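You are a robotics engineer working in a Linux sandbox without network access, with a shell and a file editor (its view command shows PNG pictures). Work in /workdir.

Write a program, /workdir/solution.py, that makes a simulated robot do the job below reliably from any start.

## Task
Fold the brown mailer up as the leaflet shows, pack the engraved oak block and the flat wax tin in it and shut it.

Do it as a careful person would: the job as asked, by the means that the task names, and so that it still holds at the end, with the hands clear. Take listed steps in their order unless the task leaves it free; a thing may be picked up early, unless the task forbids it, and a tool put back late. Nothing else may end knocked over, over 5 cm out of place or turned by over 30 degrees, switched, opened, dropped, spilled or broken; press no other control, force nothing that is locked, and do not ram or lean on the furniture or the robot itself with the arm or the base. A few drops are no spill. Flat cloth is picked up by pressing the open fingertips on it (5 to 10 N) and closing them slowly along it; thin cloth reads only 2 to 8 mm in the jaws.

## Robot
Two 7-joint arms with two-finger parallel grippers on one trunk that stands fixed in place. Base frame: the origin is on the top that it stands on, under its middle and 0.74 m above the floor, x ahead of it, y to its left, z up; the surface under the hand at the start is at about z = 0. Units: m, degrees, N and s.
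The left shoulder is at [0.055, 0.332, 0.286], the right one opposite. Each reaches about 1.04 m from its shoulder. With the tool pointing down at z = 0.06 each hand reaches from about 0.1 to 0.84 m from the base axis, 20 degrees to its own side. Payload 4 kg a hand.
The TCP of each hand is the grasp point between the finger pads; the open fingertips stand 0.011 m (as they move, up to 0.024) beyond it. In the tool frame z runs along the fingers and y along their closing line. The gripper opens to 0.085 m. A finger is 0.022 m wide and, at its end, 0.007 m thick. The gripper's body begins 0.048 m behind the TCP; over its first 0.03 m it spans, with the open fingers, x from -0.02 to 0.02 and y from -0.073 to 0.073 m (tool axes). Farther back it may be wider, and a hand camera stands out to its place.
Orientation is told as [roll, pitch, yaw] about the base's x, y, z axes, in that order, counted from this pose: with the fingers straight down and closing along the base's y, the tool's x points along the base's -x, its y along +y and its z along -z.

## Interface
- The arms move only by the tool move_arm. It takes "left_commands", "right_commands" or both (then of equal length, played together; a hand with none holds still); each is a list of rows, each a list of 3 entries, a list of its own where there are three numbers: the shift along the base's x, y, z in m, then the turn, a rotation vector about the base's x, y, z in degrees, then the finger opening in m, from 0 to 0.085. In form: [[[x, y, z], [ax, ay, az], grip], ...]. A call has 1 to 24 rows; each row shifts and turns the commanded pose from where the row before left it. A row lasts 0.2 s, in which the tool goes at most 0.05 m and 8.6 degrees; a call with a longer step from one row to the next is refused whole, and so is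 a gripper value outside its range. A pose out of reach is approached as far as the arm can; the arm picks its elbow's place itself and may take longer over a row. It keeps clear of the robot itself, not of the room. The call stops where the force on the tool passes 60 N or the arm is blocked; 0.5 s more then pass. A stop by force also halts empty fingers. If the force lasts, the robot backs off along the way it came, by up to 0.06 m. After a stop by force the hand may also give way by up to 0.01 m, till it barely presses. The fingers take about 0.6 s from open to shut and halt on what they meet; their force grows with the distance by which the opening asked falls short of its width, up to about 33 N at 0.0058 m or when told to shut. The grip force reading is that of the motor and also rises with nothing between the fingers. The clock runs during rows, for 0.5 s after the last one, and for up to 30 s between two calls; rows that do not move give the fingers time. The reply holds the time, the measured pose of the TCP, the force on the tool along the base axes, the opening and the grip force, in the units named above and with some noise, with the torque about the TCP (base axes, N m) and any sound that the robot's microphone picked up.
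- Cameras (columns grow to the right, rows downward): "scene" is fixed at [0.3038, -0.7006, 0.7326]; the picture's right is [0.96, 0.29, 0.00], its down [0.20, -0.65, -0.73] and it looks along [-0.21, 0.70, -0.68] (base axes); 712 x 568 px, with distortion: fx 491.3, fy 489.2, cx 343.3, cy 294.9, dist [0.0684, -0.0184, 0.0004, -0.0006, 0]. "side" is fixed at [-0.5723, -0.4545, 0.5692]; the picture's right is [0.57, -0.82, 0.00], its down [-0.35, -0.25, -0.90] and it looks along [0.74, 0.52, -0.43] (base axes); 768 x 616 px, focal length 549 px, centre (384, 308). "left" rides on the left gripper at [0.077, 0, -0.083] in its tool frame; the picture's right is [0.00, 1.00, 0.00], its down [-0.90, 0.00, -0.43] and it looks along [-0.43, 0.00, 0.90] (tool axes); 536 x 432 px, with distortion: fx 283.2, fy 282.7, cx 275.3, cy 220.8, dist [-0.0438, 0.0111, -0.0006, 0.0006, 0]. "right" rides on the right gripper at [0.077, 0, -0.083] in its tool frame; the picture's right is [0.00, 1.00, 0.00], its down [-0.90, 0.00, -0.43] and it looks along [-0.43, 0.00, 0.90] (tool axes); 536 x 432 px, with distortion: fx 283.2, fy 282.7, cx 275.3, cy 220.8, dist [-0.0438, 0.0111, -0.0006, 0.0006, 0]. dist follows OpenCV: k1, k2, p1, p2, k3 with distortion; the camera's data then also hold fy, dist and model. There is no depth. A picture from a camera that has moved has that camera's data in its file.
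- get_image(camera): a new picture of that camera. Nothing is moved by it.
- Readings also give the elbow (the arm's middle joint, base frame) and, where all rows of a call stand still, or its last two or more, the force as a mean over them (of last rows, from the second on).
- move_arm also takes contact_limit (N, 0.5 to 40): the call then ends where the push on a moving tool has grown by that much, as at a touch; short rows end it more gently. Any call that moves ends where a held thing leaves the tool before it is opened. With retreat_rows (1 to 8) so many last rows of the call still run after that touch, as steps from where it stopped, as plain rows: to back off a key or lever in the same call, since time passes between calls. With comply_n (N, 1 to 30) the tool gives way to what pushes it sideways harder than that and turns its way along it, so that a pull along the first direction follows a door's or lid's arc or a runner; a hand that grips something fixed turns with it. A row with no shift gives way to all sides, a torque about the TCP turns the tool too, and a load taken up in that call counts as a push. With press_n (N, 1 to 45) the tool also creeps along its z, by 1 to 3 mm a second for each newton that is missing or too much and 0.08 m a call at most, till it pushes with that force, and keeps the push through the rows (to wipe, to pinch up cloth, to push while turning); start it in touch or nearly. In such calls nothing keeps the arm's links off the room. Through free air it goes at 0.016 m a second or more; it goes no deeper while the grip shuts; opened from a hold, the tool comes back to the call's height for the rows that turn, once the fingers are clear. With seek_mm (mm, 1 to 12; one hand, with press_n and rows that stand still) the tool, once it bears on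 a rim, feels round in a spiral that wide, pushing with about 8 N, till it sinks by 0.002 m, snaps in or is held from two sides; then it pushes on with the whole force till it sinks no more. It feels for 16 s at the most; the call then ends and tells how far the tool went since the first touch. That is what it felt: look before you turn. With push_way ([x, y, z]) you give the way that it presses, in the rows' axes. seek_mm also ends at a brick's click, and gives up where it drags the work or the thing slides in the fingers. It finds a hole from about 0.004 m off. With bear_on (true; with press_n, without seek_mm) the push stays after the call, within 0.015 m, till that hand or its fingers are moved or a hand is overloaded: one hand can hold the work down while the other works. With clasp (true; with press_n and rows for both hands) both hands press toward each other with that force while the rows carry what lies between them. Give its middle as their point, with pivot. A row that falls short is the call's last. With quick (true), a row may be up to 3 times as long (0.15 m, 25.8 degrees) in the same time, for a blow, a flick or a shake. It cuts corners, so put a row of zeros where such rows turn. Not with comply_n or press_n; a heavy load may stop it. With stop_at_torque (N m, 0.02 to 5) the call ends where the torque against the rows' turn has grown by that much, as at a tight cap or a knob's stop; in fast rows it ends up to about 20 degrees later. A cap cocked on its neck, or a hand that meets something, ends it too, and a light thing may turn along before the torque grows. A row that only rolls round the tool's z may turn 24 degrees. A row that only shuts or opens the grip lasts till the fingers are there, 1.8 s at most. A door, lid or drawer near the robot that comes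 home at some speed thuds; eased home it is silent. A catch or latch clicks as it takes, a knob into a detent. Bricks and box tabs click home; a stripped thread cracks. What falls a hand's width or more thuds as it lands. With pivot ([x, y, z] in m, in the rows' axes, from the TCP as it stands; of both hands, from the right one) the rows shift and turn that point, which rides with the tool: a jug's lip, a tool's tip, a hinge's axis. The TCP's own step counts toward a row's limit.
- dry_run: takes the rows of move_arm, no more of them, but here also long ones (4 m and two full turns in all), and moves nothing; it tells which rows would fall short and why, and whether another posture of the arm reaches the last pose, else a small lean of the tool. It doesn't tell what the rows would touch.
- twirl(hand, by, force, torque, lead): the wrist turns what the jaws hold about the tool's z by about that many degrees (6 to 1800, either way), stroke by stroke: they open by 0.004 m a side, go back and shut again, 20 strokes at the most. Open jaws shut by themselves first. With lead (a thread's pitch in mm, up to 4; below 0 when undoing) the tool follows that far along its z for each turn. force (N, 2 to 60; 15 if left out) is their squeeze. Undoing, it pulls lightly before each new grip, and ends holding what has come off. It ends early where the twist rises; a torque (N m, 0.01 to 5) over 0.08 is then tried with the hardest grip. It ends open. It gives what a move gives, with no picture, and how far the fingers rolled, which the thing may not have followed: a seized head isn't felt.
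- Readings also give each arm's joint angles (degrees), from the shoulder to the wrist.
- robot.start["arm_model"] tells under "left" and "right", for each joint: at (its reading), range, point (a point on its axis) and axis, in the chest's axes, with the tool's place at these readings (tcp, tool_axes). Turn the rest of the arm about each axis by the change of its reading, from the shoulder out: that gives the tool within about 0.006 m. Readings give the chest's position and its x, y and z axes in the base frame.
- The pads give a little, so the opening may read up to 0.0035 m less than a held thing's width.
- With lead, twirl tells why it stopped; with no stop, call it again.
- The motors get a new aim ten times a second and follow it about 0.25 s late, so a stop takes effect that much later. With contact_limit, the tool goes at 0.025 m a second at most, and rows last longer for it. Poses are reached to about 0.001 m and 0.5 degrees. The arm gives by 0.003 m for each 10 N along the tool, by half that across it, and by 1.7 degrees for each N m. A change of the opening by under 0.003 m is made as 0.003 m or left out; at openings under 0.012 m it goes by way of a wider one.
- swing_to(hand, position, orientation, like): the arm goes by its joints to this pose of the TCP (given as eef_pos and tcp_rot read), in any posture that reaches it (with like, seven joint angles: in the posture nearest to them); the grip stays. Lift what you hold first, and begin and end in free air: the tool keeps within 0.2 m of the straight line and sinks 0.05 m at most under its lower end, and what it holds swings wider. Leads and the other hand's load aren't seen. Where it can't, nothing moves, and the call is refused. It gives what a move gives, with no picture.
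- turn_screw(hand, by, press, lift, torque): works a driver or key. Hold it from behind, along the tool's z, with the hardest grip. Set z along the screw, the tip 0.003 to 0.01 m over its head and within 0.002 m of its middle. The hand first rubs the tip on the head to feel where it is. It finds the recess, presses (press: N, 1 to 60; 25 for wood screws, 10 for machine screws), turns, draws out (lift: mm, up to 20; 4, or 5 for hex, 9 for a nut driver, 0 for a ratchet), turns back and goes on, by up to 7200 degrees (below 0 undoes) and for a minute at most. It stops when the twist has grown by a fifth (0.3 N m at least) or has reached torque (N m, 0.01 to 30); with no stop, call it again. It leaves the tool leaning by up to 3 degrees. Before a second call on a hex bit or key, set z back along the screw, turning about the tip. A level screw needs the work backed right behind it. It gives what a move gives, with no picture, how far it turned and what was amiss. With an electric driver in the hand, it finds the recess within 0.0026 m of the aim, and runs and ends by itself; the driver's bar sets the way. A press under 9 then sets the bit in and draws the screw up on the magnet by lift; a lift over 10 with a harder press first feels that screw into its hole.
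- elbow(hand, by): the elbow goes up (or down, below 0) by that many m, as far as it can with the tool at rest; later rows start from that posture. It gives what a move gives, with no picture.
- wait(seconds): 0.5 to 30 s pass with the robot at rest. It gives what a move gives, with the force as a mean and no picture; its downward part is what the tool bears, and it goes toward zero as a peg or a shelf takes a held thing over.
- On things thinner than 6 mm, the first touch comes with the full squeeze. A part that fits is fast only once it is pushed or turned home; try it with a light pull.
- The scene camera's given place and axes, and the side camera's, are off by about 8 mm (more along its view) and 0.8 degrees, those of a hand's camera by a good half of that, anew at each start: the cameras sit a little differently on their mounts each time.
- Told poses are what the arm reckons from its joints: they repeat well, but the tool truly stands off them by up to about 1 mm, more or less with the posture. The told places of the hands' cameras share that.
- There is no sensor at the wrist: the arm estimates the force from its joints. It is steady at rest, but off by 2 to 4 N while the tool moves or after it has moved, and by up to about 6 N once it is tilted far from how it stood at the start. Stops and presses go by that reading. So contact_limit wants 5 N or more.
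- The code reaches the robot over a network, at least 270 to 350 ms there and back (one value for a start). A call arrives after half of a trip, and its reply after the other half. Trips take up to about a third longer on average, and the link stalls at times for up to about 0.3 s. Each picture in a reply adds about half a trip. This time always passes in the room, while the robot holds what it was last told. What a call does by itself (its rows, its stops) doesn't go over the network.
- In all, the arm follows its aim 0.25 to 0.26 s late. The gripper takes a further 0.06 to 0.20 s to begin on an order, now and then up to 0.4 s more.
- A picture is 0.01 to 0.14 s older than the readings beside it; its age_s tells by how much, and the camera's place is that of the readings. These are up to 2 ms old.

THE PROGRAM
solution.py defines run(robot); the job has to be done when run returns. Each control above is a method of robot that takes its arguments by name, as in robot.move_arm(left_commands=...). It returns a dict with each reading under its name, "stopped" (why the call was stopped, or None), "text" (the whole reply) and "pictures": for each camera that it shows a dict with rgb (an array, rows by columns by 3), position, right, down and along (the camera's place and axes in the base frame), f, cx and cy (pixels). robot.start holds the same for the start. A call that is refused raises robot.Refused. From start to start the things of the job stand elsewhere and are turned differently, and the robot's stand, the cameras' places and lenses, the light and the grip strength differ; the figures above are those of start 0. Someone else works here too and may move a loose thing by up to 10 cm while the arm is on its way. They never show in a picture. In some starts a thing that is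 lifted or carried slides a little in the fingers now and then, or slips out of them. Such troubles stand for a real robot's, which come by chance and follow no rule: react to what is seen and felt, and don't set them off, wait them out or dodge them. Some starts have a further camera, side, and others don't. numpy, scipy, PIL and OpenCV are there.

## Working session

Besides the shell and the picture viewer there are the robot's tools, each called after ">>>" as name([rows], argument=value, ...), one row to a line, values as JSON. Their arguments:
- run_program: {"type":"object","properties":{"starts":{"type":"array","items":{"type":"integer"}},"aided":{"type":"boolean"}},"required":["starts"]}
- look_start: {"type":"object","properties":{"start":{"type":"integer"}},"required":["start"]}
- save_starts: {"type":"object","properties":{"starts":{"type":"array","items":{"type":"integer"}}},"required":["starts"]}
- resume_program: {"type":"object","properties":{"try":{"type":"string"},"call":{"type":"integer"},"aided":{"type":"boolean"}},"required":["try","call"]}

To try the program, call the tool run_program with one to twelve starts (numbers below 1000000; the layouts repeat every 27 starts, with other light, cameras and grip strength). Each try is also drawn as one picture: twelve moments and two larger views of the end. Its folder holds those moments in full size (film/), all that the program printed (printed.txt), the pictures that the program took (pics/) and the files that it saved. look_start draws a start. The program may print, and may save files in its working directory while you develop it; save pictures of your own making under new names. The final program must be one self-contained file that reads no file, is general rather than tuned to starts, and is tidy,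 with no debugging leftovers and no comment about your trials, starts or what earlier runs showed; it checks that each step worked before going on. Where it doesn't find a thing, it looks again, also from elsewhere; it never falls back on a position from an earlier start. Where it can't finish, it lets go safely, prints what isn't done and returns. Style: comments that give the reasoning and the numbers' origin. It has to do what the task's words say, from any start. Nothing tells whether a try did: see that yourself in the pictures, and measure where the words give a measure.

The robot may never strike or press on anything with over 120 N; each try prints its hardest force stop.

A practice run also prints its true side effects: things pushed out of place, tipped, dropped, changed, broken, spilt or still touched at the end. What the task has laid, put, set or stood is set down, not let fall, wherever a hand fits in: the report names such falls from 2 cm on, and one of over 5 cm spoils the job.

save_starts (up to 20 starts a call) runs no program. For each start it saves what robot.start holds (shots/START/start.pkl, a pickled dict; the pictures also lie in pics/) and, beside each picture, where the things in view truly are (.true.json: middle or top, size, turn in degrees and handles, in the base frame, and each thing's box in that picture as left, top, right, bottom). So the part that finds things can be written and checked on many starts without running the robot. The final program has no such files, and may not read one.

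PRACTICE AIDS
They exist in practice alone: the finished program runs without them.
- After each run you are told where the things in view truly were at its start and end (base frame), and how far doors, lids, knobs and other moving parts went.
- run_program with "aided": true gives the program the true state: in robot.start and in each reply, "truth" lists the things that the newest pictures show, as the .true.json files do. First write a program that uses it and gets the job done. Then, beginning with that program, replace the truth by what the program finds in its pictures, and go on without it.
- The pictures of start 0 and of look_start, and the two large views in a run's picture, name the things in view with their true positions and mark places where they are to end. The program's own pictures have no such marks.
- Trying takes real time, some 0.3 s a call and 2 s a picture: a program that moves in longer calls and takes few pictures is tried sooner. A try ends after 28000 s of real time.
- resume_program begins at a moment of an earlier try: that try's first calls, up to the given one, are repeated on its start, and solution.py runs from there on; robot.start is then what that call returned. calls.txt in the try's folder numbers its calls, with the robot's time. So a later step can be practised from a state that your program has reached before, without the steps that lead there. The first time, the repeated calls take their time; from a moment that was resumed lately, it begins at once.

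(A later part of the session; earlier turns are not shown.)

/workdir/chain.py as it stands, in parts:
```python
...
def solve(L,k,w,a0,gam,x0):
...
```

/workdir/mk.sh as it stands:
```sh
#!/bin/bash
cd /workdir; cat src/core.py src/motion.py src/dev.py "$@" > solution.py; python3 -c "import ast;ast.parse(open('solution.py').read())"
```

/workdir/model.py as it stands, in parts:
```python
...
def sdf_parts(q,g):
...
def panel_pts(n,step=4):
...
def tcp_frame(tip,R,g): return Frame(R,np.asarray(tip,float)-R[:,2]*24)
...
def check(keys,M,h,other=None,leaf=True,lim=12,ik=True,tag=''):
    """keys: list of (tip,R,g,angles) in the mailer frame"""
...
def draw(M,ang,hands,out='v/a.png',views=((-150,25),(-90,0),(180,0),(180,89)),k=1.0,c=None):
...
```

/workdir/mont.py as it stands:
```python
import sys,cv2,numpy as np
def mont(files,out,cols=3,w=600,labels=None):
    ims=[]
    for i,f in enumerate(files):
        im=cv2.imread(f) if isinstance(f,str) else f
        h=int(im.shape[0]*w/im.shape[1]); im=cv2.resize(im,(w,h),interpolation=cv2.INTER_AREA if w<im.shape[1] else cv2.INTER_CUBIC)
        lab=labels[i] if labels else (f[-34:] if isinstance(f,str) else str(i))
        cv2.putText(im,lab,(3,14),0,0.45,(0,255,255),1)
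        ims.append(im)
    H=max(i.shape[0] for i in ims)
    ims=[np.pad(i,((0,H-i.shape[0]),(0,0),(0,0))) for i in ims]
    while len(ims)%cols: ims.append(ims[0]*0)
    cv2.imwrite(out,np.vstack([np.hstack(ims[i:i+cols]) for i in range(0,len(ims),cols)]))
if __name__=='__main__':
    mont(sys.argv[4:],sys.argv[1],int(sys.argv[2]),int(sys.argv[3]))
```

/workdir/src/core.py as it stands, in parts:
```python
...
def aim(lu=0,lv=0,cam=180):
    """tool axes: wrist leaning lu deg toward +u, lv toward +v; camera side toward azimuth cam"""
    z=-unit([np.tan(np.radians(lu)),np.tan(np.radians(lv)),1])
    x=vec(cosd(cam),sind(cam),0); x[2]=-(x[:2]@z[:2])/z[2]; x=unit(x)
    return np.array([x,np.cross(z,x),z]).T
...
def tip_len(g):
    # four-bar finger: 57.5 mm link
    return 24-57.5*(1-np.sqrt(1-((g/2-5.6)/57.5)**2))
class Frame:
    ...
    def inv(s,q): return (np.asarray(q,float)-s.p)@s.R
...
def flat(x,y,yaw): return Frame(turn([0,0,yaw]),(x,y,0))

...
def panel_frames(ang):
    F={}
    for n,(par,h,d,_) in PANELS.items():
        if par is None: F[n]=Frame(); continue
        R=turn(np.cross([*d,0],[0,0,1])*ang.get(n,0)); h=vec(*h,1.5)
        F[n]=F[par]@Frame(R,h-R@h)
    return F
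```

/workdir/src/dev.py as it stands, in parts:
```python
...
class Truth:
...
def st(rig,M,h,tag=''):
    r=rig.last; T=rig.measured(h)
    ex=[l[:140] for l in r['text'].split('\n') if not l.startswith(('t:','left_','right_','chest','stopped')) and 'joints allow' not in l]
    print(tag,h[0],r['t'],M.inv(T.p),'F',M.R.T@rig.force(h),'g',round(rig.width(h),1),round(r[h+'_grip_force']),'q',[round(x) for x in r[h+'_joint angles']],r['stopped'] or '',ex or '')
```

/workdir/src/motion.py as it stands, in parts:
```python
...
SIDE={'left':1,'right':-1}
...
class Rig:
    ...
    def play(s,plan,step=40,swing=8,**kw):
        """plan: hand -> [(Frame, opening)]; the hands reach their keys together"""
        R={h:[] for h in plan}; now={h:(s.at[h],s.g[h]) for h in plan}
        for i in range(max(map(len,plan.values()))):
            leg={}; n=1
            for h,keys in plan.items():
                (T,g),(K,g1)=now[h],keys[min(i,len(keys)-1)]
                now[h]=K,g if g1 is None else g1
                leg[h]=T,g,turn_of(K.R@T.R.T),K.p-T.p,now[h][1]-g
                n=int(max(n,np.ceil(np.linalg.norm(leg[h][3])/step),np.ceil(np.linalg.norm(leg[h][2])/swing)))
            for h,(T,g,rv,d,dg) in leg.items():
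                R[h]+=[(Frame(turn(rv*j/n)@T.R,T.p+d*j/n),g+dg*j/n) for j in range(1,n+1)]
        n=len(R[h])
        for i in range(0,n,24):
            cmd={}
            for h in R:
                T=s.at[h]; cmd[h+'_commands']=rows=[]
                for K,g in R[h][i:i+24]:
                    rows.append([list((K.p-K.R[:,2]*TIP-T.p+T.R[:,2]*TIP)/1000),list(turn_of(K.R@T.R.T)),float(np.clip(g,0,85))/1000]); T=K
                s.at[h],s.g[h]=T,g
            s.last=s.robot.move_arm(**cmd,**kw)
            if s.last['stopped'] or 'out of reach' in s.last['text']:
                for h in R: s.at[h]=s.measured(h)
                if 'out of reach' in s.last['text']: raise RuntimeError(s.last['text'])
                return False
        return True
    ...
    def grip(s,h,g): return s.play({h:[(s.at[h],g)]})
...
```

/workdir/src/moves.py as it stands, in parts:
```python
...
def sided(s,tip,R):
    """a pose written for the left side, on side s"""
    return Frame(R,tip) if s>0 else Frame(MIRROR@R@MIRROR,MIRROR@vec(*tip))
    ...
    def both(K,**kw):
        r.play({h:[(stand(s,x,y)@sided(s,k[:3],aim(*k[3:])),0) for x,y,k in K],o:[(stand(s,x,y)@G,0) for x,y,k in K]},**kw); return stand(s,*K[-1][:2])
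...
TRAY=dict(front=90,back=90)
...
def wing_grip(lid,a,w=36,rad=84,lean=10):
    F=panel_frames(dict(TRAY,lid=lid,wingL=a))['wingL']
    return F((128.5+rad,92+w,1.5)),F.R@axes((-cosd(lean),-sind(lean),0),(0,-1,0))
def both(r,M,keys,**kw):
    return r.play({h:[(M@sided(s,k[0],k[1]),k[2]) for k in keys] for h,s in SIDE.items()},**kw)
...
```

```bash
cd /workdir; sed -i "s/if 'out of reach' in s.last\['text'\]: raise RuntimeError(s.last\['text'\])/if 'out of reach' in s.last['text']: raise RuntimeError([l for l in s.last['text'].split('\\\\n') if 'reach' in l or 'angles' in l or 'eef' in l])/" src/motion.py; grep -n "out of reach" src/motion.py
cat > e7.py <<'EOF'
def run(robot):
  try:
    r=Rig(robot); T=Truth(r); M=T('','scene'); st(r,M,'left')
    for h in SIDE:
        r.last=robot.elbow(hand=h,by=0.3); st(r,M,h); print(r.last[h+'_elbow'])
    T('elbow','scene'); lid=0
    p,R=wing_grip(lid,0); both(r,M,[(p,R,0)])
    both(r,M,[(*wing_grip(lid*(1-a/105),a),0) for a in range(15,106,15)]); r.robot.wait(seconds=3); st(r,M,'left'); st(r,M,'right'); T('rolled','scene')
    both(r,M,[(*wing_grip(0,a),0) for a in(90,75,62)]); p,R=wing_grip(0,62)
    both(r,M,[(p,R,30)]); both(r,M,[(p-50*R[:,2],R,30)]); T('free','scene'); robot.wait(seconds=1)
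  except Exception as e: print('ERR',repr(e)[-700:])
EOF
./mk.sh src/moves.py e7.py
```

```text
35:            if s.last['stopped'] or 'out of reach' in s.last['text']:
37:                if 'out of reach' in s.last['text']: raise RuntimeError([l for l in s.last['text'].split('\n') if 'reach' in l or 'angles' in l or 'eef' in l])
```

>>> resume_program(try="036_start0", call=250, aided=true)

```text
start 0: the program ran to its end; ended at 490 s after 6 calls; force stops 0; side effects: sample mailer right dust is still touched; sample mailer left dust is still touched; picture: runs/037_start0/film.png
truly, at the start (base frame, m): brown mailer middle [0.201, 0.155, 0.002], turned -99.0 degrees; engraved oak block middle [0.17, 0.595, 0.01], turned 96.0 degrees; brown mailer inside top [0.205, 0.154, 0.003], turned -99.0 degrees; flat wax tin middle [0.037, -0.109, 0.01], turned -10.0 degrees; brown mailer right lid wing middle [0.37, 0.01, 0.002], turned to 0.0 degrees (shut 90.0, open 0.0); brown mailer lid middle [0.388, 0.126, 0.002], turned to -0.0 degrees (shut 90.0, open 0.0); brown mailer right back ear middle [0.274, 0.014, 0.002], turned to 0.0 degrees (shut 90.0, open 0.0); brown mailer back wall middle [0.296, 0.14, 0.002], turned to -0.0 degrees (shut 90.0, open 0.0); brown mailer tuck flap middle [0.476, 0.112, 0.002], turned to -0.0 degrees (shut 90.0, open 0.0); brown mailer left lid wing middle [0.406, 0.241, 0.002], turned to 0.0 degrees (shut 90.0, open 0.0); brown mailer right outer wall middle [0.18, 0.019, 0.002], turned to 0.0 degrees (shut 90.0, open 0.0); brown mailer right wall top middle [0.175, -0.017, 0.002], turned to 0.0 degrees (shut 90.0, open 0.0); brown mailer left back ear middle [0.314, 0.266, 0.002], turned to 0.0 degrees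 (shut 90.0, open 0.0); brown mailer right inner wall middle [0.169, -0.053, 0.002], turned to 0.0 degrees (shut 90.0, open 0.0); mailer leaflet middle [0.431, -0.262, 0.133], turned -95.0 degrees; brown mailer left outer wall middle [0.223, 0.29, 0.002], turned to 0.0 degrees (shut 90.0, open 0.0)
truly, at the end (base frame, m): brown mailer middle [0.235, 0.001, 0.002], turned -90.0 degrees; engraved oak block middle [0.235, -0.023, 0.013], turned 180.0 degrees; brown mailer inside top [0.239, 0.001, 0.004], turned -90.0 degrees; flat wax tin middle [0.037, -0.109, 0.01], turned -10.0 degrees; brown mailer left lid wing middle [0.271, 0.088, 0.131], turned to 99.0 degrees (shut 90.0, open 0.0); brown mailer right lid wing middle [0.27, -0.086, 0.13], turned to 103.9 degrees (shut 90.0, open 0.0); brown mailer tuck flap middle [0.295, -0.001, 0.219], turned to 1.0 degrees (shut 90.0, open 0.0); brown mailer lid middle [0.295, 0.0, 0.13], turned to -1.0 degrees (shut 90.0, open 0.0); brown mailer left wall top middle [0.235, 0.101, 0.07], turned to 81.5 degrees (shut 90.0, open 0.0); brown mailer right wall top middle [0.234, -0.1, 0.069], turned to 81.2 degrees (shut 90.0, open 0.0); brown mailer left inner wall middle [0.235, 0.097, 0.038], turned to 97.8 degrees (shut 90.0, open 0.0); brown mailer right inner wall middle [0.234, -0.096, 0.037], turned to 98.1 degrees (shut 90.0, open 0.0); brown mailer left outer wall middle [0.235, 0.104, 0.036], turned to 89.6 degrees (shut 90.0, open 0.0); brown mailer right outer wall middle [0.234, -0.103, 0.036], turned to 89.7 degrees (shut 90.0, open 0.0); brown mailer left front ear middle [0.202, 0.101, 0.035], turned to 89.6 degrees (shut 90.0, open 0.0); brown mailer back wall middle [0.296, 0.0, 0.036], turned to 90.6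 degrees (shut 90.0, open 0.0)
truly, parts that move: brown mailer right lid wing turns from 90 (shut) to 0 (open) degrees: 0 at the start, -1.4 to 103.9 on the way, 103.9 at the end; brown mailer lid turns from 90 (shut) to 0 (open) degrees: -0 at the start, -41.6 to 14.7 on the way, -1 at the end; brown mailer right back ear turns from 90 (shut) to 0 (open) degrees: 0 at the start, 0 to 0 on the way, 0 at the end; brown mailer back wall turns from 90 (shut) to 0 (open) degrees: -0 at the start, -0 to 90.9 on the way, 90.6 at the end; brown mailer tuck flap turns from 90 (shut) to 0 (open) degrees: -0 at the start, -0.5 to 1.1 on the way, 1 at the end; brown mailer left lid wing turns from 90 (shut) to 0 (open) degrees: 0 at the start, -0.6 to 99 on the way, 99 at the end; brown mailer right outer wall turns from 90 (shut) to 0 (open) degrees: 0 at the start, 0 to 89.7 on the way, 89.7 at the end; brown mailer right wall top turns from 90 (shut) to 0 (open) degrees: 0 at the start, 0 to 81.2 on the way, 81.2 at the end
TRUE  (array([232.4,  -0.2]), 0, 'z', 0.002, 'tilt', 0) back=91 fearL=90 innerL=98 innerR=98 outerL=90 outerR=90 topL=82 topR=81
 l 477.8 [ 59.6 128.2 152.2] F [ 2.5 -0.6  0.3] g 2.9 28 q [146, -42, 82, 130, 46, 56, 0]  
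 l 481.8 [ 59.7 127.9 152.2] F [2.4 0.8 0.9] g 2.9 29 q [154, -11, 120, 130, 1, 38, 56]  ['left hand out of reach, approached as far as the arm can: row 1']
[0.131, 0.3481, 0.6999]
 r 483.0 [  60.7 -128.4  152.8] F [ 0.  -0.2 -0.4] g 2.9 28 q [67, 7, 40, 129, -20, 42, 76]  ['right hand out of reach, approached as far as the arm can: row 1']
[0.0881, -0.28, 0.7031]
TRUE elbow (array([232.4,  -0.5]), 0, 'z', 0.002, 'tilt', 0) back=91 fearL=90 innerL=98 innerR=98 outerL=90 outerR=90 topL=82 topR=81
ERR RuntimeError(['left_eef_pos: [0.2565, 0.0854, 0.1775]', 'left_joint angles: [175.5, -29.7, 94.8, 127.2, 47.8, 60.1, -117.1]', 'left hand out of reach, approached as far as the arm can: row 14 (row 14: joint 1 at its end (1 is at the shoulder); short by 0.004 m and 6.0 degrees)', 'right_eef_pos: [0.2547, -0.0818, 0.1771]', 'right_joint angles: [101.0, 11.9, 47.2, 125.2, 0.7, 43.3, -69.7]'])
```

```bash
cd /workdir; cat > e7.py <<'EOF'
def clasp_key(e,a,R,w=27,rad=88):
    F=panel_frames(dict(TRAY,lid=90-e,wingL=a))['wingL']; n=-F.R[:,2]
    return F((128.5+rad,92+w,0))+R[:,0]*11*np.sign(n@R[:,0]),R
def run(robot):
  try:
    r=Rig(robot); T=Truth(r); M=T('','scene'); lid=T.ang['lid']
    p,R=wing_grip(lid,0)
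    for h,s in SIDE.items():
        r.swing(h,sided(s,(230,200,210),aim(0,0,-90))); r.grip(h,60)
        r.swing(h,M@sided(s,p-48*R[:,2],R)); st(r,M,h)
    both(r,M,[(p,R,60)],step=20); both(r,M,[(p,R,0)]); st(r,M,'left'); st(r,M,'right'); T('pinched','scene')
    both(r,M,[(*wing_grip(lid*(1-a/105),a),0) for a in range(15,106,15)]); r.robot.wait(seconds=3); st(r,M,'left'); st(r,M,'right'); T('rolled','scene')
    both(r,M,[(*wing_grip(0,a),0) for a in(90,75,62)]); p,R=wing_grip(0,62)
    both(r,M,[(p,R,30)]); both(r,M,[(p-50*R[:,2],R,30)]); T('free','scene'); robot.wait(seconds=1)
    R=aim(8,24,75)
    for h,s in SIDE.items():
        r.swing(h,M@sided(s,(45,150,205),R)); st(r,M,h)
    both(r,M,[((45,150,205),R,0),((40,135,157),R,0)]); robot.wait(seconds=.5)
    both(r,M,[(*clasp_key(90,a,R),0) for a in(60,80,100)],step=8); st(r,M,'left'); st(r,M,'right'); T('clasp','scene')
    for es in((80,70),(60,50),(40,30,24)):
        both(r,M,[(*clasp_key(e,100,aim(np.interp(e,(24,90),(22,8)),24,75)),0) for e in es],step=8); st(r,M,'left'); st(r,M,'right'); T('e%d'%es[-1],'scene')
    robot.wait(seconds=4)
    p,R=clasp_key(24,100,aim(22,24,75)); both(r,M,[(p+(0,25,10),R,0)],step=8); robot.wait(seconds=2); T('released','scene'); T('','left')
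  except Exception as e: print('ERR',repr(e)[-700:])
EOF
./mk.sh src/moves.py e7.py
```

```text
(no output)
```

>>> resume_program(try="036_start0", call=245, aided=true)

```text
start 0: the program ran to its end; ended at 540 s after 35 calls; force stops 0; side effects: none; picture: runs/038_start0/film.png
truly, at the start (base frame, m): brown mailer middle [0.201, 0.155, 0.002], turned -99.0 degrees; engraved oak block middle [0.17, 0.595, 0.01], turned 96.0 degrees; brown mailer inside top [0.205, 0.154, 0.003], turned -99.0 degrees; flat wax tin middle [0.037, -0.109, 0.01], turned -10.0 degrees; brown mailer right lid wing middle [0.37, 0.01, 0.002], turned to 0.0 degrees (shut 90.0, open 0.0); brown mailer lid middle [0.388, 0.126, 0.002], turned to -0.0 degrees (shut 90.0, open 0.0); brown mailer right back ear middle [0.274, 0.014, 0.002], turned to 0.0 degrees (shut 90.0, open 0.0); brown mailer back wall middle [0.296, 0.14, 0.002], turned to -0.0 degrees (shut 90.0, open 0.0); brown mailer tuck flap middle [0.476, 0.112, 0.002], turned to -0.0 degrees (shut 90.0, open 0.0); brown mailer left lid wing middle [0.406, 0.241, 0.002], turned to 0.0 degrees (shut 90.0, open 0.0); brown mailer right outer wall middle [0.18, 0.019, 0.002], turned to 0.0 degrees (shut 90.0, open 0.0); brown mailer right wall top middle [0.175, -0.017, 0.002], turned to 0.0 degrees (shut 90.0, open 0.0); brown mailer left back ear middle [0.314, 0.266, 0.002], turned to 0.0 degrees (shut 90.0, open 0.0); brown mailer right inner wall middle [0.169, -0.053, 0.002], turned to 0.0 degrees (shut 90.0, open 0.0); mailer leaflet middle [0.431, -0.262, 0.133], turned -95.0 degrees; brown mailer left outer wall middle [0.223, 0.29, 0.002], turned to 0.0 degrees (shut 90.0, open 0.0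)
truly, at the end (base frame, m): brown mailer middle [0.224, 0.0, 0.002], turned -90.0 degrees; engraved oak block middle [0.224, -0.024, 0.013], turned -180.0 degrees; flat wax tin middle [0.037, -0.109, 0.01], turned -10.0 degrees; brown mailer left wall top middle [0.224, 0.1, 0.069], turned to 81.5 degrees (shut 90.0, open 0.0); brown mailer right wall top middle [0.224, -0.1, 0.069], turned to 81.2 degrees (shut 90.0, open 0.0); brown mailer left lid wing middle [0.256, 0.105, 0.126], turned to 59.7 degrees (shut 90.0, open 0.0); brown mailer right lid wing middle [0.256, -0.105, 0.126], turned to 59.7 degrees (shut 90.0, open 0.0); brown mailer left outer wall middle [0.224, 0.103, 0.035], turned to 89.6 degrees (shut 90.0, open 0.0); brown mailer right outer wall middle [0.224, -0.104, 0.035], turned to 89.7 degrees (shut 90.0, open 0.0); brown mailer left inner wall middle [0.224, 0.096, 0.037], turned to 97.8 degrees (shut 90.0, open 0.0); brown mailer right inner wall middle [0.224, -0.096, 0.037], turned to 98.1 degrees (shut 90.0, open 0.0); brown mailer right front ear middle [0.19, -0.1, 0.034], turned to 89.6 degrees (shut 90.0, open 0.0); brown mailer left front ear middle [0.19, 0.1, 0.034], turned to 89.6 degrees (shut 90.0, open 0.0); brown mailer lid middle [0.277, 0.0, 0.128], turned to 5.7 degrees (shut 90.0, open 0.0); brown mailer front wall middle [0.162, 0.0, 0.035], turned to 89.9 degrees (shut 90.0, open 0.0); brown mailer back wall middle [0.285, 0.0, 0.035], turned to 90.8 degrees (shut 90.0, open 0.0)
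truly, parts that move: brown mailer right lid wing turns from 90 (shut) to 0 (open) degrees: 0 at the start, -1.4 to 104.8 on the way, 59.7 at the end; brown mailer lid turns from 90 (shut) to 0 (open) degrees: -0 at the start, -41.6 to 22.3 on the way, 5.7 at the end; brown mailer right back ear turns from 90 (shut) to 0 (open) degrees: 0 at the start, 0 to 0 on the way, 0 at the end; brown mailer back wall turns from 90 (shut) to 0 (open) degrees: -0 at the start, -0 to 90.9 on the way, 90.8 at the end; brown mailer tuck flap turns from 90 (shut) to 0 (open) degrees: -0 at the start, -0.5 to 1.1 on the way, 1 at the end; brown mailer left lid wing turns from 90 (shut) to 0 (open) degrees: 0 at the start, -0.2 to 104.7 on the way, 59.7 at the end; brown mailer right outer wall turns from 90 (shut) to 0 (open) degrees: 0 at the start, 0 to 89.7 on the way, 89.7 at the end; brown mailer right wall top turns from 90 (shut) to 0 (open) degrees: 0 at the start, 0 to 81.2 on the way, 81.2 at the end
,   0. ]), 0, 'z', 0.002, 'tilt', 0) back=91 fearL=90 innerL=98 innerR=98 outerL=90 outerR=90 topL=82 topR=81
 l 493.9 [ 26.9  82.6 152.5] F [ 1.6 -0.6  0.2] g 3.3 28 q [80, 10, 21, 125, 9, 43, -80]  
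 r 493.9 [ 26.5 -82.3 152.4] F [-0.3 -0.9 -0.4] g 3.3 28 q [80, 10, 22, 125, 9, 43, -80]  
TRUE rolled (array([233.9,   0. ]), 0, 'z', 0.002, 'tilt', 0) back=90 fearL=90 innerL=98 innerR=98 outerL=90 outerR=90 topL=82 topR=81 wingL=105 wingR=105
TRUE free (array([233.7,   0.2]), 0, 'z', 0.002, 'tilt', 0) back=91 fearL=90 innerL=98 innerR=98 outerL=90 outerR=90 topL=82 topR=81 wingL=60 wingR=60
 l 509.7 [ 45.1 150.1 204.8] F [-0.1 -2.  -1.1] g 29.9 0 q [14, 3, 5, 127, -30, 58, -66]  
 r 513.5 [  45.  -150.4  204.4] F [-2.1  0.5 -1.8] g 29.9 0 q [17, 3, 8, 127, -30, 58, -67]  
 l 519.3 [ 36.4  99.2 151.4] F [ 0.5  1.6 -0.8] g 0.0 26 q [20, 10, 0, 132, -38, 43, -67]  
 r 519.3 [ 37.  -98.9 151.9] F [ 1.2 -4.2 -0.7] g 0.0 26 q [24, 10, 3, 132, -38, 44, -66]  
TRUE clasp (array([233.2,   0.2]), 0, 'z', 0.002, 'tilt', 0) back=91 fearL=90 innerL=98 innerR=98 outerL=90 outerR=90 topL=82 topR=81 wingL=102 wingR=100
 l 522.1 [  8.3  98.9 137. ] F [ 1.9  0.4 -1.3] g 0.0 26 q [20, 12, -2, 134, -40, 43, -64]  
 r 522.1 [  8.3 -98.8 137.2] F [ 1.5 -1.5 -0.2] g 0.0 26 q [23, 12, 2, 134, -40, 43, -64]  
TRUE e70 (array([229.4,   0.4]), 0, 'z', 0.002, 'tilt', 0) back=91 front=90 innerL=98 innerR=98 lid=14 outerL=90 outerR=90 topL=82 topR=81 wingL=101 wingR=99
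 l 524.8 [-13.7  98.7 113.2] F [ 0.6 -1.4 -0.2] g 0.0 27 q [19, 17, -3, 136, -43, 41, -58]  
 r 524.8 [-13.2 -98.7 113.5] F [ 0.7 -0.8 -0.6] g 0.0 26 q [22, 17, 0, 136, -44, 42, -58]  
TRUE e50 (array([227.3,   0.5]), 0, 'z', 0.002, 'tilt', 0) fearL=90 front=90 innerL=98 innerR=98 lid=22 outerL=90 outerR=90 topL=82 topR=81 wingL=98 wingR=96
 l 528.6 [-27.6  98.9  74.4] F [ 0.4 -0.1 -1. ] g 0.0 26 q [17, 27, -5, 137, -47, 38, -50]  
 r 528.6 [-27.6 -99.   74.1] F [ 1.4 -1.8  1.1] g 0.0 27 q [20, 27, -2, 136, -48, 39, -50]  
TRUE e24 (array([227.2,   0. ]), 0, 'z', 0.002, 'tilt', 0) back=91 fearL=90 front=90 innerL=98 innerR=98 lid=11 outerL=90 outerR=90 topL=82 topR=81 wingL=87 wingR=85
TRUE released (array([223.8,   0. ]), 0, 'z', 0.002, 'tilt', 0) back=91 fearL=90 front=90 innerL=98 innerR=98 lid=6 outerL=90 outerR=90 topL=82 topR=81 wingL=60 wingR=60
TRUE  (array([223.8,   0. ]), 0, 'z', 0.002, 'tilt', 0) back=91 fearL=90 fearR=90 front=90 innerL=98 innerR=98 lid=6 outerL=90 outerR=90 topL=82 topR=81 wingL=60 wingR=60
```

```bash
cd /workdir; cat > t6.py <<'EOF'
from model import *
TRAY=dict(front=90,back=90,fearL=90,fearR=90,bearL=90,bearR=90,outerL=90,outerR=90,topL=82,topR=82,innerL=98,innerR=98)
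def corner_key(e,a,R,g,rad):
    """tip such that one pad touches the lid's back and the other the wing's outside"""
    F=panel_frames(dict(TRAY,lid=90-e,wingL=a)); L,W=F['lid'],F['wingL']
    rows=[];rhs=[]
    for P,at in((L,(200,0,0)),(W,(200,92,0))):
        n=-P.R[:,2]; y=R[:,1]*np.sign(n@R[:,1])
        rows.append(n); rhs.append(n@P(at)-n@y*g/2+11*abs(n@R[:,0])-(tip_len(g)-24)*(n@R[:,2]))
    rows.append(L.R[:,0]); rhs.append(L.R[:,0]@L((128.5+rad,0,0)))
    return np.linalg.solve(rows,rhs)
M=flat(232,0,0)
for cam in(45,):
  K=[]
  for e,a,lu,lv,g,rad in((90,60,5,22,48,100),(90,80,5,22,48,100),(90,99,5,22,48,100),(70,99,8,22,48,100),(50,99,14,22,48,98),(35,99,18,22,48,96),(24,99,20,22,48,96)):
    R=aim(lu,lv,cam); K.append((corner_key(e,a,R,g,rad),R,g,dict(TRAY,lid=90-e,wingL=a)))
  check(K,M,'left',lim=8)
  for k in K:
    T=tcp_frame(*k[:3]); F=panel_frames(k[3])
    for n in('lid','wingL'):
        P=panel_pts(n,2); d=np.min(list(sdf_parts(T.inv(F[n](P)),k[2]).values()),0); i=d.argmin(); print(n,P[i][:2]-(128.5,92),round(d[i]-1.5,1),end=' | ')
    print()
draw(M,K[4][3],[K[4]])
EOF
python3 t6.py
```

```text
==  left
[ 52 104 169] W332 22 7 1 129 -32 45 -45 | pad/wingL 0, spr/tuck 0, pad/lid 0, pad/tuck 1
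[ 52  90 169] W336 24 8 -0 128 -33 44 -48 | spr/tuck -3, pad/lid 0, pad/wingL 0, pad/tuck 1
[ 52  79 169] W340 26 9 -0 127 -33 43 -50 | spr/tuck -4, pad/wingL 0, pad/lid 1, pad/tuck 1
[ 16  79 158] W319 28 8 -1 131 -35 42 -49 | pad/lid 1, pad/wingL 5, pad/tuck 6
[-12  79 135] W308 28 13 -1 133 -39 43 -44 | pad/lid 1, pad/wingL 7
[-24  80 114] W304 27 18 -1 134 -42 42 -39 | pad/lid 0, pad/wingL 6
[-29  81 101] W302 27 21 -1 134 -44 42 -35 | pad/lid 0, pad/wingL 5, pad/tuck 6
lid [112. -10.] 0.2 | wingL [101.  40.] 0.2 | 
lid [114. -22.] 0.3 | wingL [102.5  34. ] 0.4 | 
lid [112. -34.] 0.1 | wingL [102.5  34. ] 0.2 | 
lid [106. -36.] 0.2 | wingL [104.2  30.5] 4.6 | 
lid [ 98. -36.] 0.1 | wingL [106.1  24.7] 6.8 | 
lid [ 76. -22.] 0.0 | wingL [108.7  17.1] 6.4 | 
lid [ 72. -20.] 0.0 | wingL [114.5   0. ] 5.0 | 
```

```bash
cd /workdir; python3 - <<'EOF'
s=open('t6.py').read()
s=s.replace("rhs.append(L.R[:,0]@L((128.5+rad,0,0)))","rhs.append(L.R[:,0]@(L((128.5+rad,0,0))-y*g/2))")
s=s.replace("((90,60,5,22,48,100),(90,80,5,22,48,100),(90,99,5,22,48,100),(70,99,8,22,48,100),(50,99,14,22,48,98),(35,99,18,22,48,96),(24,99,20,22,48,96))","((90,60,8,26,48,84),(90,80,8,26,48,84),(90,99,8,26,48,84),(70,99,8,24,48,84),(50,99,12,22,48,86),(35,99,15,22,48,88),(25,99,17,22,48,90))")
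open('t6.py','w').write(s)
EOF
python3 t6.py
```

```text
==  left
[ 52 104 157] W325 17 11 1 130 -39 46 -35 | pad/lid 0, pad/wingL 0, pad/tuck 4, spr/tuck 4
[ 52  90 157] W329 19 11 -0 129 -40 45 -37 | spr/tuck -1, pad/wingL 0, pad/lid 1, pad/tuck 3
[ 52  79 157] W332 21 12 -0 129 -40 44 -39 | spr/tuck -2, pad/lid 1, pad/wingL 1, pad/tuck 3
[ 21  79 141] W307 25 11 -1 133 -41 39 -40 | pad/lid 1, pad/wingL 1
[  2  79 119] W303 27 15 -1 134 -42 38 -40 | pad/lid 1, pad/wingL 1, spr/lid 8
[ -7  80 101] W300 27 19 -1 135 -44 38 -35 | pad/lid 0, pad/wingL 0
[-10  81  93] W303 26 22 -0 134 -45 39 -33 | pad/lid 0, pad/wingL 0
lid [102.  -8.] 0.2 | wingL [90.5 42. ] 0.2 | 
lid [102. -22.] 0.2 | wingL [90.5 36. ] 0.2 | 
lid [100. -34.] 0.2 | wingL [90.5 34. ] 0.3 | 
lid [ 88. -34.] 0.3 | wingL [92.5 36. ] 0.2 | 
lid [ 76. -34.] 0.3 | wingL [96.5 28. ] 0.3 | 
lid [ 70. -34.] 0.0 | wingL [96.5 22. ] 0.3 | 
lid [ 52. -20.] 0.1 | wingL [98.5 12. ] 0.1 | 
```

```bash
cd /workdir; cat > e7.py <<'EOF'
def corner_key(e,a,lu,lv,rad,g=48):
    R=aim(lu,lv,45)
    F=panel_frames(dict(TRAY,lid=90-e,wingL=a)); L,W=F['lid'],F['wingL']
    rows=[];rhs=[]
    for P,at in((L,(200,0,0)),(W,(200,92,0))):
        n=-P.R[:,2]; y=R[:,1]*np.sign(n@R[:,1])
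        rows.append(n); rhs.append(n@P(at)-n@y*g/2+11*abs(n@R[:,0])-(tip_len(g)-24)*(n@R[:,2]))
    rows.append(L.R[:,0]); rhs.append(L.R[:,0]@(L((128.5+rad,0,0))-y*g/2))
    return np.linalg.solve(rows,rhs),R,g
def run(robot):
  try:
    r=Rig(robot); T=Truth(r); M=T('','scene')
    p,R,g=corner_key(90,60,8,26,84)
    for h,s in SIDE.items():
        r.swing(h,M@sided(s,p+(8,55,55),R)); st(r,M,h)
    both(r,M,[(p+(8,55,55),R,g),(p+(4,28,10),R,g),(p+(2,4,0),R,g)],step=15)
    both(r,M,[corner_key(90,a,8,26,84) for a in(80,99)],step=8); st(r,M,'left'); st(r,M,'right'); T('clasp','scene')
    for K in([(80,99,8,25,84),(70,99,8,24,84)],[(60,99,10,23,85),(50,99,12,22,86)],[(42,99,14,22,87)]):
        both(r,M,[corner_key(*k) for k in K],step=8); st(r,M,'left'); st(r,M,'right'); T('e%d'%K[-1][0],'scene')
    robot.wait(seconds=3)
    p,R,g=corner_key(*K[-1]); both(r,M,[(p+(3,12,12),R,g),(p+(5,50,40),R,g)],step=8); T('released','scene'); robot.wait(seconds=5); T('later','scene'); T('','left')
  except Exception as e: print('ERR',repr(e)[-700:])
EOF
./mk.sh src/moves.py e7.py; grep -n "" runs/038_start0/calls.txt | tail -37 | cut -d: -f2 | tr '\n' ';'
```

```text
244 466.0 s move_arm;245 469.9 s move_arm;246 470.3 s get_image;247 476.2 s swing_to;248 477.6 s move_arm;249 479.5 s swing_to;250 482.3 s swing_to;251 484.1 s move_arm;252 485.8 s swing_to;253 487.3 s move_arm;254 489.2 s move_arm;255 489.7 s get_image;256 493.9 s move_arm;257 497.8 s wait;258 498.3 s get_image;259 500.7 s move_arm;260 502.0 s move_arm;261 503.2 s move_arm;262 503.7 s get_image;263 505.8 s wait;264 509.7 s swing_to;265 513.5 s swing_to;266 515.6 s move_arm;267 517.0 s wait;268 519.3 s move_arm;269 519.8 s get_image;270 522.1 s move_arm;271 522.5 s get_image;272 524.8 s move_arm;273 525.2 s get_image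;274 528.6 s move_arm;275 529.0 s get_image;276 534.1 s wait;277 535.8 s move_arm;278 538.7 s wait;279 539.0 s get_image;280 539.6 s get_image;
```

>>> resume_program(try="038_start0", call=263, aided=true)

```text
start 0: the program ran to its end; ended at 541 s after 18 calls; force stops 0; side effects: none; picture: runs/039_start0/film.png
truly, at the start (base frame, m): brown mailer middle [0.201, 0.155, 0.002], turned -99.0 degrees; engraved oak block middle [0.17, 0.595, 0.01], turned 96.0 degrees; brown mailer inside top [0.205, 0.154, 0.003], turned -99.0 degrees; flat wax tin middle [0.037, -0.109, 0.01], turned -10.0 degrees; brown mailer right lid wing middle [0.37, 0.01, 0.002], turned to 0.0 degrees (shut 90.0, open 0.0); brown mailer lid middle [0.388, 0.126, 0.002], turned to -0.0 degrees (shut 90.0, open 0.0); brown mailer right back ear middle [0.274, 0.014, 0.002], turned to 0.0 degrees (shut 90.0, open 0.0); brown mailer back wall middle [0.296, 0.14, 0.002], turned to -0.0 degrees (shut 90.0, open 0.0); brown mailer tuck flap middle [0.476, 0.112, 0.002], turned to -0.0 degrees (shut 90.0, open 0.0); brown mailer left lid wing middle [0.406, 0.241, 0.002], turned to 0.0 degrees (shut 90.0, open 0.0); brown mailer right outer wall middle [0.18, 0.019, 0.002], turned to 0.0 degrees (shut 90.0, open 0.0); brown mailer right wall top middle [0.175, -0.017, 0.002], turned to 0.0 degrees (shut 90.0, open 0.0); brown mailer left back ear middle [0.314, 0.266, 0.002], turned to 0.0 degrees (shut 90.0, open 0.0); brown mailer right inner wall middle [0.169, -0.053, 0.002], turned to 0.0 degrees (shut 90.0, open 0.0); mailer leaflet middle [0.431, -0.262, 0.133], turned -95.0 degrees; brown mailer left outer wall middle [0.223, 0.29, 0.002], turned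 to 0.0 degrees (shut 90.0, open 0.0)
truly, at the end (base frame, m): brown mailer middle [0.211, -0.002, 0.002], turned -92.0 degrees; engraved oak block middle [0.21, -0.027, 0.013], turned 178.0 degrees; flat wax tin middle [0.037, -0.109, 0.01], turned -10.0 degrees; brown mailer right lid wing middle [0.234, -0.108, 0.124], turned to 59.7 degrees (shut 90.0, open 0.0); brown mailer left lid wing middle [0.243, 0.101, 0.124], turned to 59.7 degrees (shut 90.0, open 0.0); brown mailer left wall top middle [0.215, 0.098, 0.069], turned to 81.5 degrees (shut 90.0, open 0.0); brown mailer right wall top middle [0.206, -0.102, 0.069], turned to 81.2 degrees (shut 90.0, open 0.0); brown mailer tuck flap middle [0.244, -0.004, 0.216], turned to 1.1 degrees (shut 90.0, open 0.0); brown mailer lid middle [0.26, -0.004, 0.128], turned to 9.1 degrees (shut 90.0, open 0.0); brown mailer left outer wall middle [0.215, 0.101, 0.035], turned to 89.6 degrees (shut 90.0, open 0.0); brown mailer right outer wall middle [0.206, -0.106, 0.035], turned to 89.7 degrees (shut 90.0, open 0.0); brown mailer left inner wall middle [0.215, 0.094, 0.037], turned to 97.8 degrees (shut 90.0, open 0.0); brown mailer right inner wall middle [0.207, -0.098, 0.037], turned to 98.1 degrees (shut 90.0, open 0.0); brown mailer left front ear middle [0.181, 0.099, 0.034], turned to 89.6 degrees (shut 90.0, open 0.0); brown mailer back wall middle [0.271, -0.005, 0.035], turned to 91.1 degrees (shut 90.0, open 0.0); brown mailer front wall middle [0.149, 0.0, 0.035], turned to 89.9 degrees (shut 90.0, open 0.0)
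truly, parts that move: brown mailer right lid wing turns from 90 (shut) to 0 (open) degrees: 0 at the start, -1.3 to 104.8 on the way, 59.7 at the end; brown mailer lid turns from 90 (shut) to 0 (open) degrees: -0 at the start, -1 to 43.1 on the way, 9.1 at the end; brown mailer right back ear turns from 90 (shut) to 0 (open) degrees: 0 at the start, 0 to 0 on the way, 0 at the end; brown mailer back wall turns from 90 (shut) to 0 (open) degrees: -0 at the start, -0 to 91.1 on the way, 91.1 at the end; brown mailer tuck flap turns from 90 (shut) to 0 (open) degrees: -0 at the start, -0 to 1.1 on the way, 1.1 at the end; brown mailer left lid wing turns from 90 (shut) to 0 (open) degrees: 0 at the start, -0.2 to 104.7 on the way, 59.7 at the end; brown mailer right outer wall turns from 90 (shut) to 0 (open) degrees: 0 at the start, 0 to 89.7 on the way, 89.7 at the end; brown mailer right wall top turns from 90 (shut) to 0 (open) degrees: 0 at the start, 0 to 81.2 on the way, 81.2 at the end
TRUE  (array([233.6,   0.2]), 0, 'z', 0.002, 'tilt', 0) back=91 fearL=90 front=90 innerL=98 outerL=90 outerR=90 topL=82 topR=81 wingL=60 wingR=60
 l 510.4 [ 59.7 159.7 211.7] F [ 0.  -1.4 -0.3] g 29.9 0 q [6, 4, 2, 124, -31, 61, -35]  
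 r 514.5 [  59.6 -159.9  212.4] F [-1.1  0.9 -2.7] g 29.9 0 q [5, 4, 0, 124, -30, 61, -35]  
 l 519.1 [ 51.4  79.1 157.3] F [ 0.2  1.1 -1.3] g 48.0 0 q [17, 12, -6, 128, -39, 43, -40]  
 r 519.1 [ 51.5 -78.6 157.2] F [ 0.9 -2.9 -0.1] g 48.0 0 q [16, 12, -7, 128, -38, 43, -41]  
TRUE clasp (array([233.2,   0. ]), 0, 'z', 0.002, 'tilt', 0) back=91 fearL=90 front=90 innerL=98 outerL=90 outerR=90 topL=82 topR=81 tuck=1 wingL=97 wingR=97
 l 521.9 [ 20.8  78.7 141. ] F [ 0.5  0.1 -0.5] g 48.0 1 q [19, 11, -7, 133, -40, 38, -41]  
 r 521.9 [ 21.3 -78.5 141.4] F [1.3 0.  2.3] g 48.4 1 q [18, 12, -8, 133, -39, 38, -42]  
TRUE e70 (array([230.2,   0.4]), 0, 'z', 0.002, 'tilt', 0) back=91 fearL=90 front=90 innerL=98 lid=16 outerL=90 outerR=90 topL=82 topR=81 tuck=1 wingL=98 wingR=96
 l 524.1 [  1.2  78.8 118.8] F [-0.2 -0.3  0.8] g 48.4 0 q [21, 15, -8, 134, -40, 37, -42]  
 r 524.1 [  1.3 -79.1 119.7] F [ 2.  -0.6  3.1] g 48.4 1 q [20, 16, -9, 134, -39, 37, -42]  
TRUE e50 (array([228.8,   0.2]), 0, 'z', 0.002, 'tilt', 0) back=91 front=90 innerL=98 lid=35 outerL=90 outerR=90 topL=82 topR=81 tuck=1 wingL=97 wingR=95
 l 526.0 [ -4.   79.9 109.6] F [-0.4 -0.7  0.6] g 48.4 2 q [21, 18, -8, 134, -40, 37, -41]  
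 r 526.0 [ -3.8 -79.1 109.6] F [-0.2  0.4  2.4] g 48.8 1 q [20, 18, -10, 134, -40, 37, -41]  
TRUE e42 (array([228.8,   0.2]), 0, 'z', 0.002, 'tilt', 0) back=91 front=90 innerL=98 lid=43 outerL=90 outerR=90 topL=82 topR=81 tuck=1 wingL=96 wingR=95
TRUE released (array([210.6,  -2.2]), -2, 'z', 0.002, 'tilt', 0) back=91 fearL=90 front=90 innerL=98 lid=9 outerL=90 outerR=90 topL=82 topR=81 tuck=1 wingL=60 wingR=60
TRUE later (array([210.6,  -2.2]), -2, 'z', 0.002, 'tilt', 0) back=91 fearL=90 front=90 innerL=98 lid=9 outerL=90 outerR=90 topL=82 topR=81 tuck=1 wingL=60 wingR=60
TRUE  (array([210.6,  -2.2]), -2, 'z', 0.002, 'tilt', 0) back=91 fearL=90 front=90 innerL=98 lid=9 outerL=90 outerR=90 topL=82 topR=81 tuck=1 wingL=60 wingR=60
```

```bash
cd /workdir; cat runs/039_start0/calls.txt | tail -19 | tr '\n' ';'; ls runs/039_start0/pics; python3 mont.py v/a.png 3 520 $(ls runs/039_start0/pics/*.png | tail -6)
```

```text
263 505.8 s wait;264 506.2 s get_image;265 510.4 s swing_to;266 514.5 s swing_to;267 517.2 s move_arm;268 519.1 s move_arm;269 519.6 s get_image;270 521.9 s move_arm;271 522.2 s get_image;272 524.1 s move_arm;273 524.5 s get_image;274 526.0 s move_arm;275 526.4 s get_image;276 530.4 s wait;277 533.1 s move_arm;278 533.4 s get_image;279 539.5 s wait;280 539.9 s get_image;281 540.4 s get_image;322_scene.json
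322_scene.png
327_scene.json
327_scene.png
329_scene.json
329_scene.png
331_scene.json
331_scene.png
333_scene.json
333_scene.png
336_scene.json
336_scene.png
338_scene.json
338_scene.png
339_left.json
339_left.png
```

View /workdir/v/a.png

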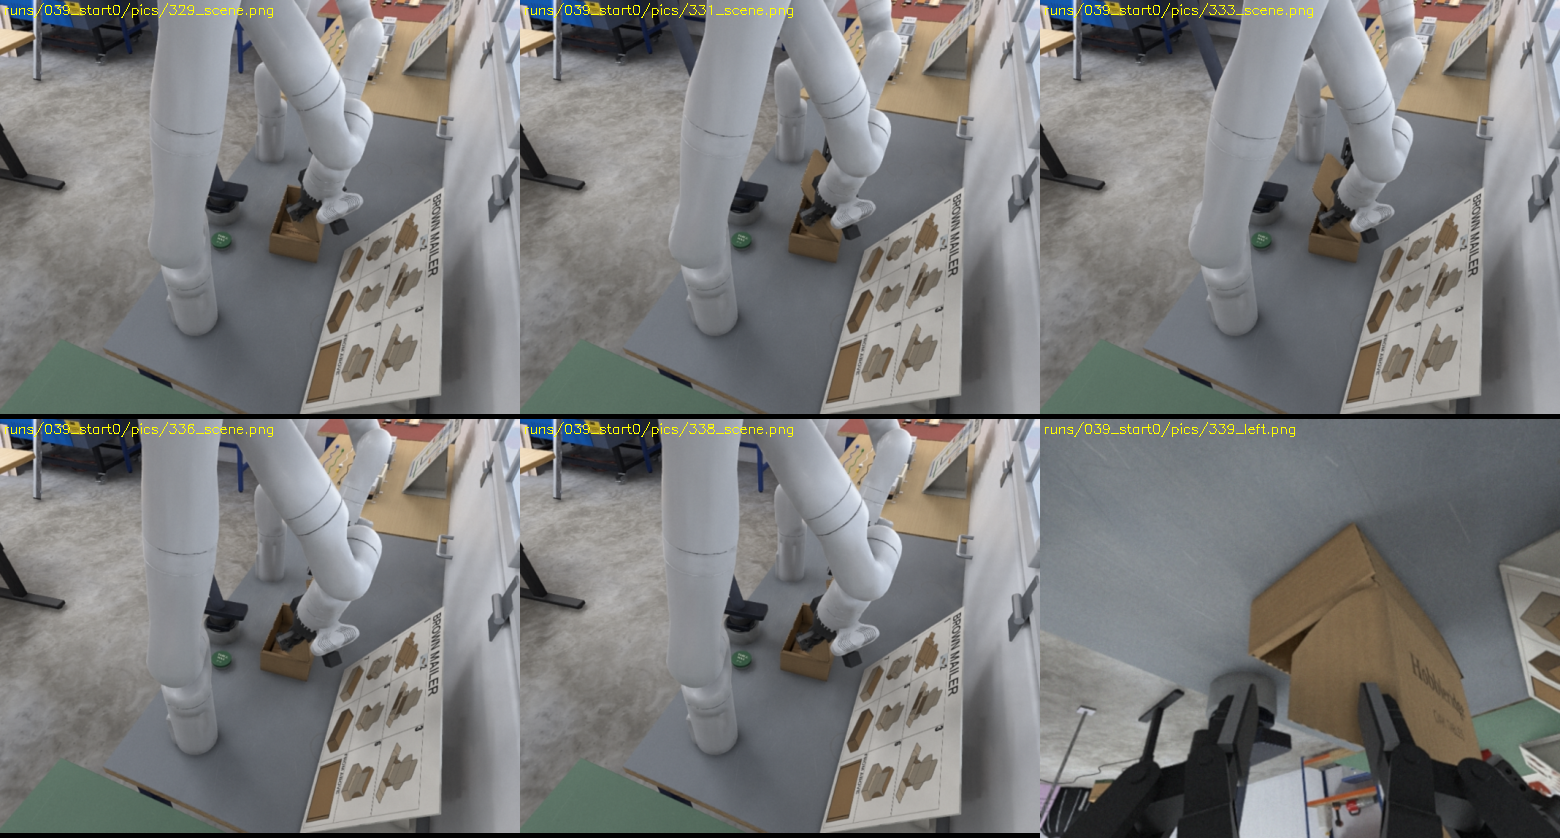

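```bash
cd /workdir; python3 - <<'EOF'
s=open('e7.py').read()
s=s[:s.index('def run(')]
open('src/close.py','w').write(s)
EOF
cat >> src/dev.py <<'EOF'
def short(T,tag,cam='scene'):
    M=T('',cam,pr=False); print(tag,M.p[:2],round(M.yaw),{k:T.ang.get(k) for k in('lid','wingL','wingR','tuck','front','back')}); return M
EOF
cat > e7.py <<'EOF'
def run(robot):
  try:
    r=Rig(robot); T=Truth(r); M=flat(233.6,0,0); short(T,'held')
    for k in((48,99,13,22,86),(54,99,11,22,86),(60,99,10,23,85),(68,99,8,24,84)):
        both(r,M,[corner_key(*k)],step=8); short(T,'e%d'%k[0])
    for k in((50,99,12,22,86),(35,99,15,22,88),(22,99,17,22,92)):
        both(r,M,[corner_key(*k)],step=8); short(T,'e%d'%k[0])
    robot.wait(seconds=4)
    for k in((22,86,17,22,92),(30,86,15,22,92),(38,86,15,22,92),(46,86,13,22,92),(54,86,13,22,92),(62,86,13,22,92)):
        both(r,M,[corner_key(*k)],step=8); short(T,'e%d'%k[0])
    robot.wait(seconds=4); short(T,'later')
  except Exception as e: print('ERR',repr(e)[-700:])
EOF
./mk.sh src/moves.py src/close.py e7.py
```

```text
(no output)
```

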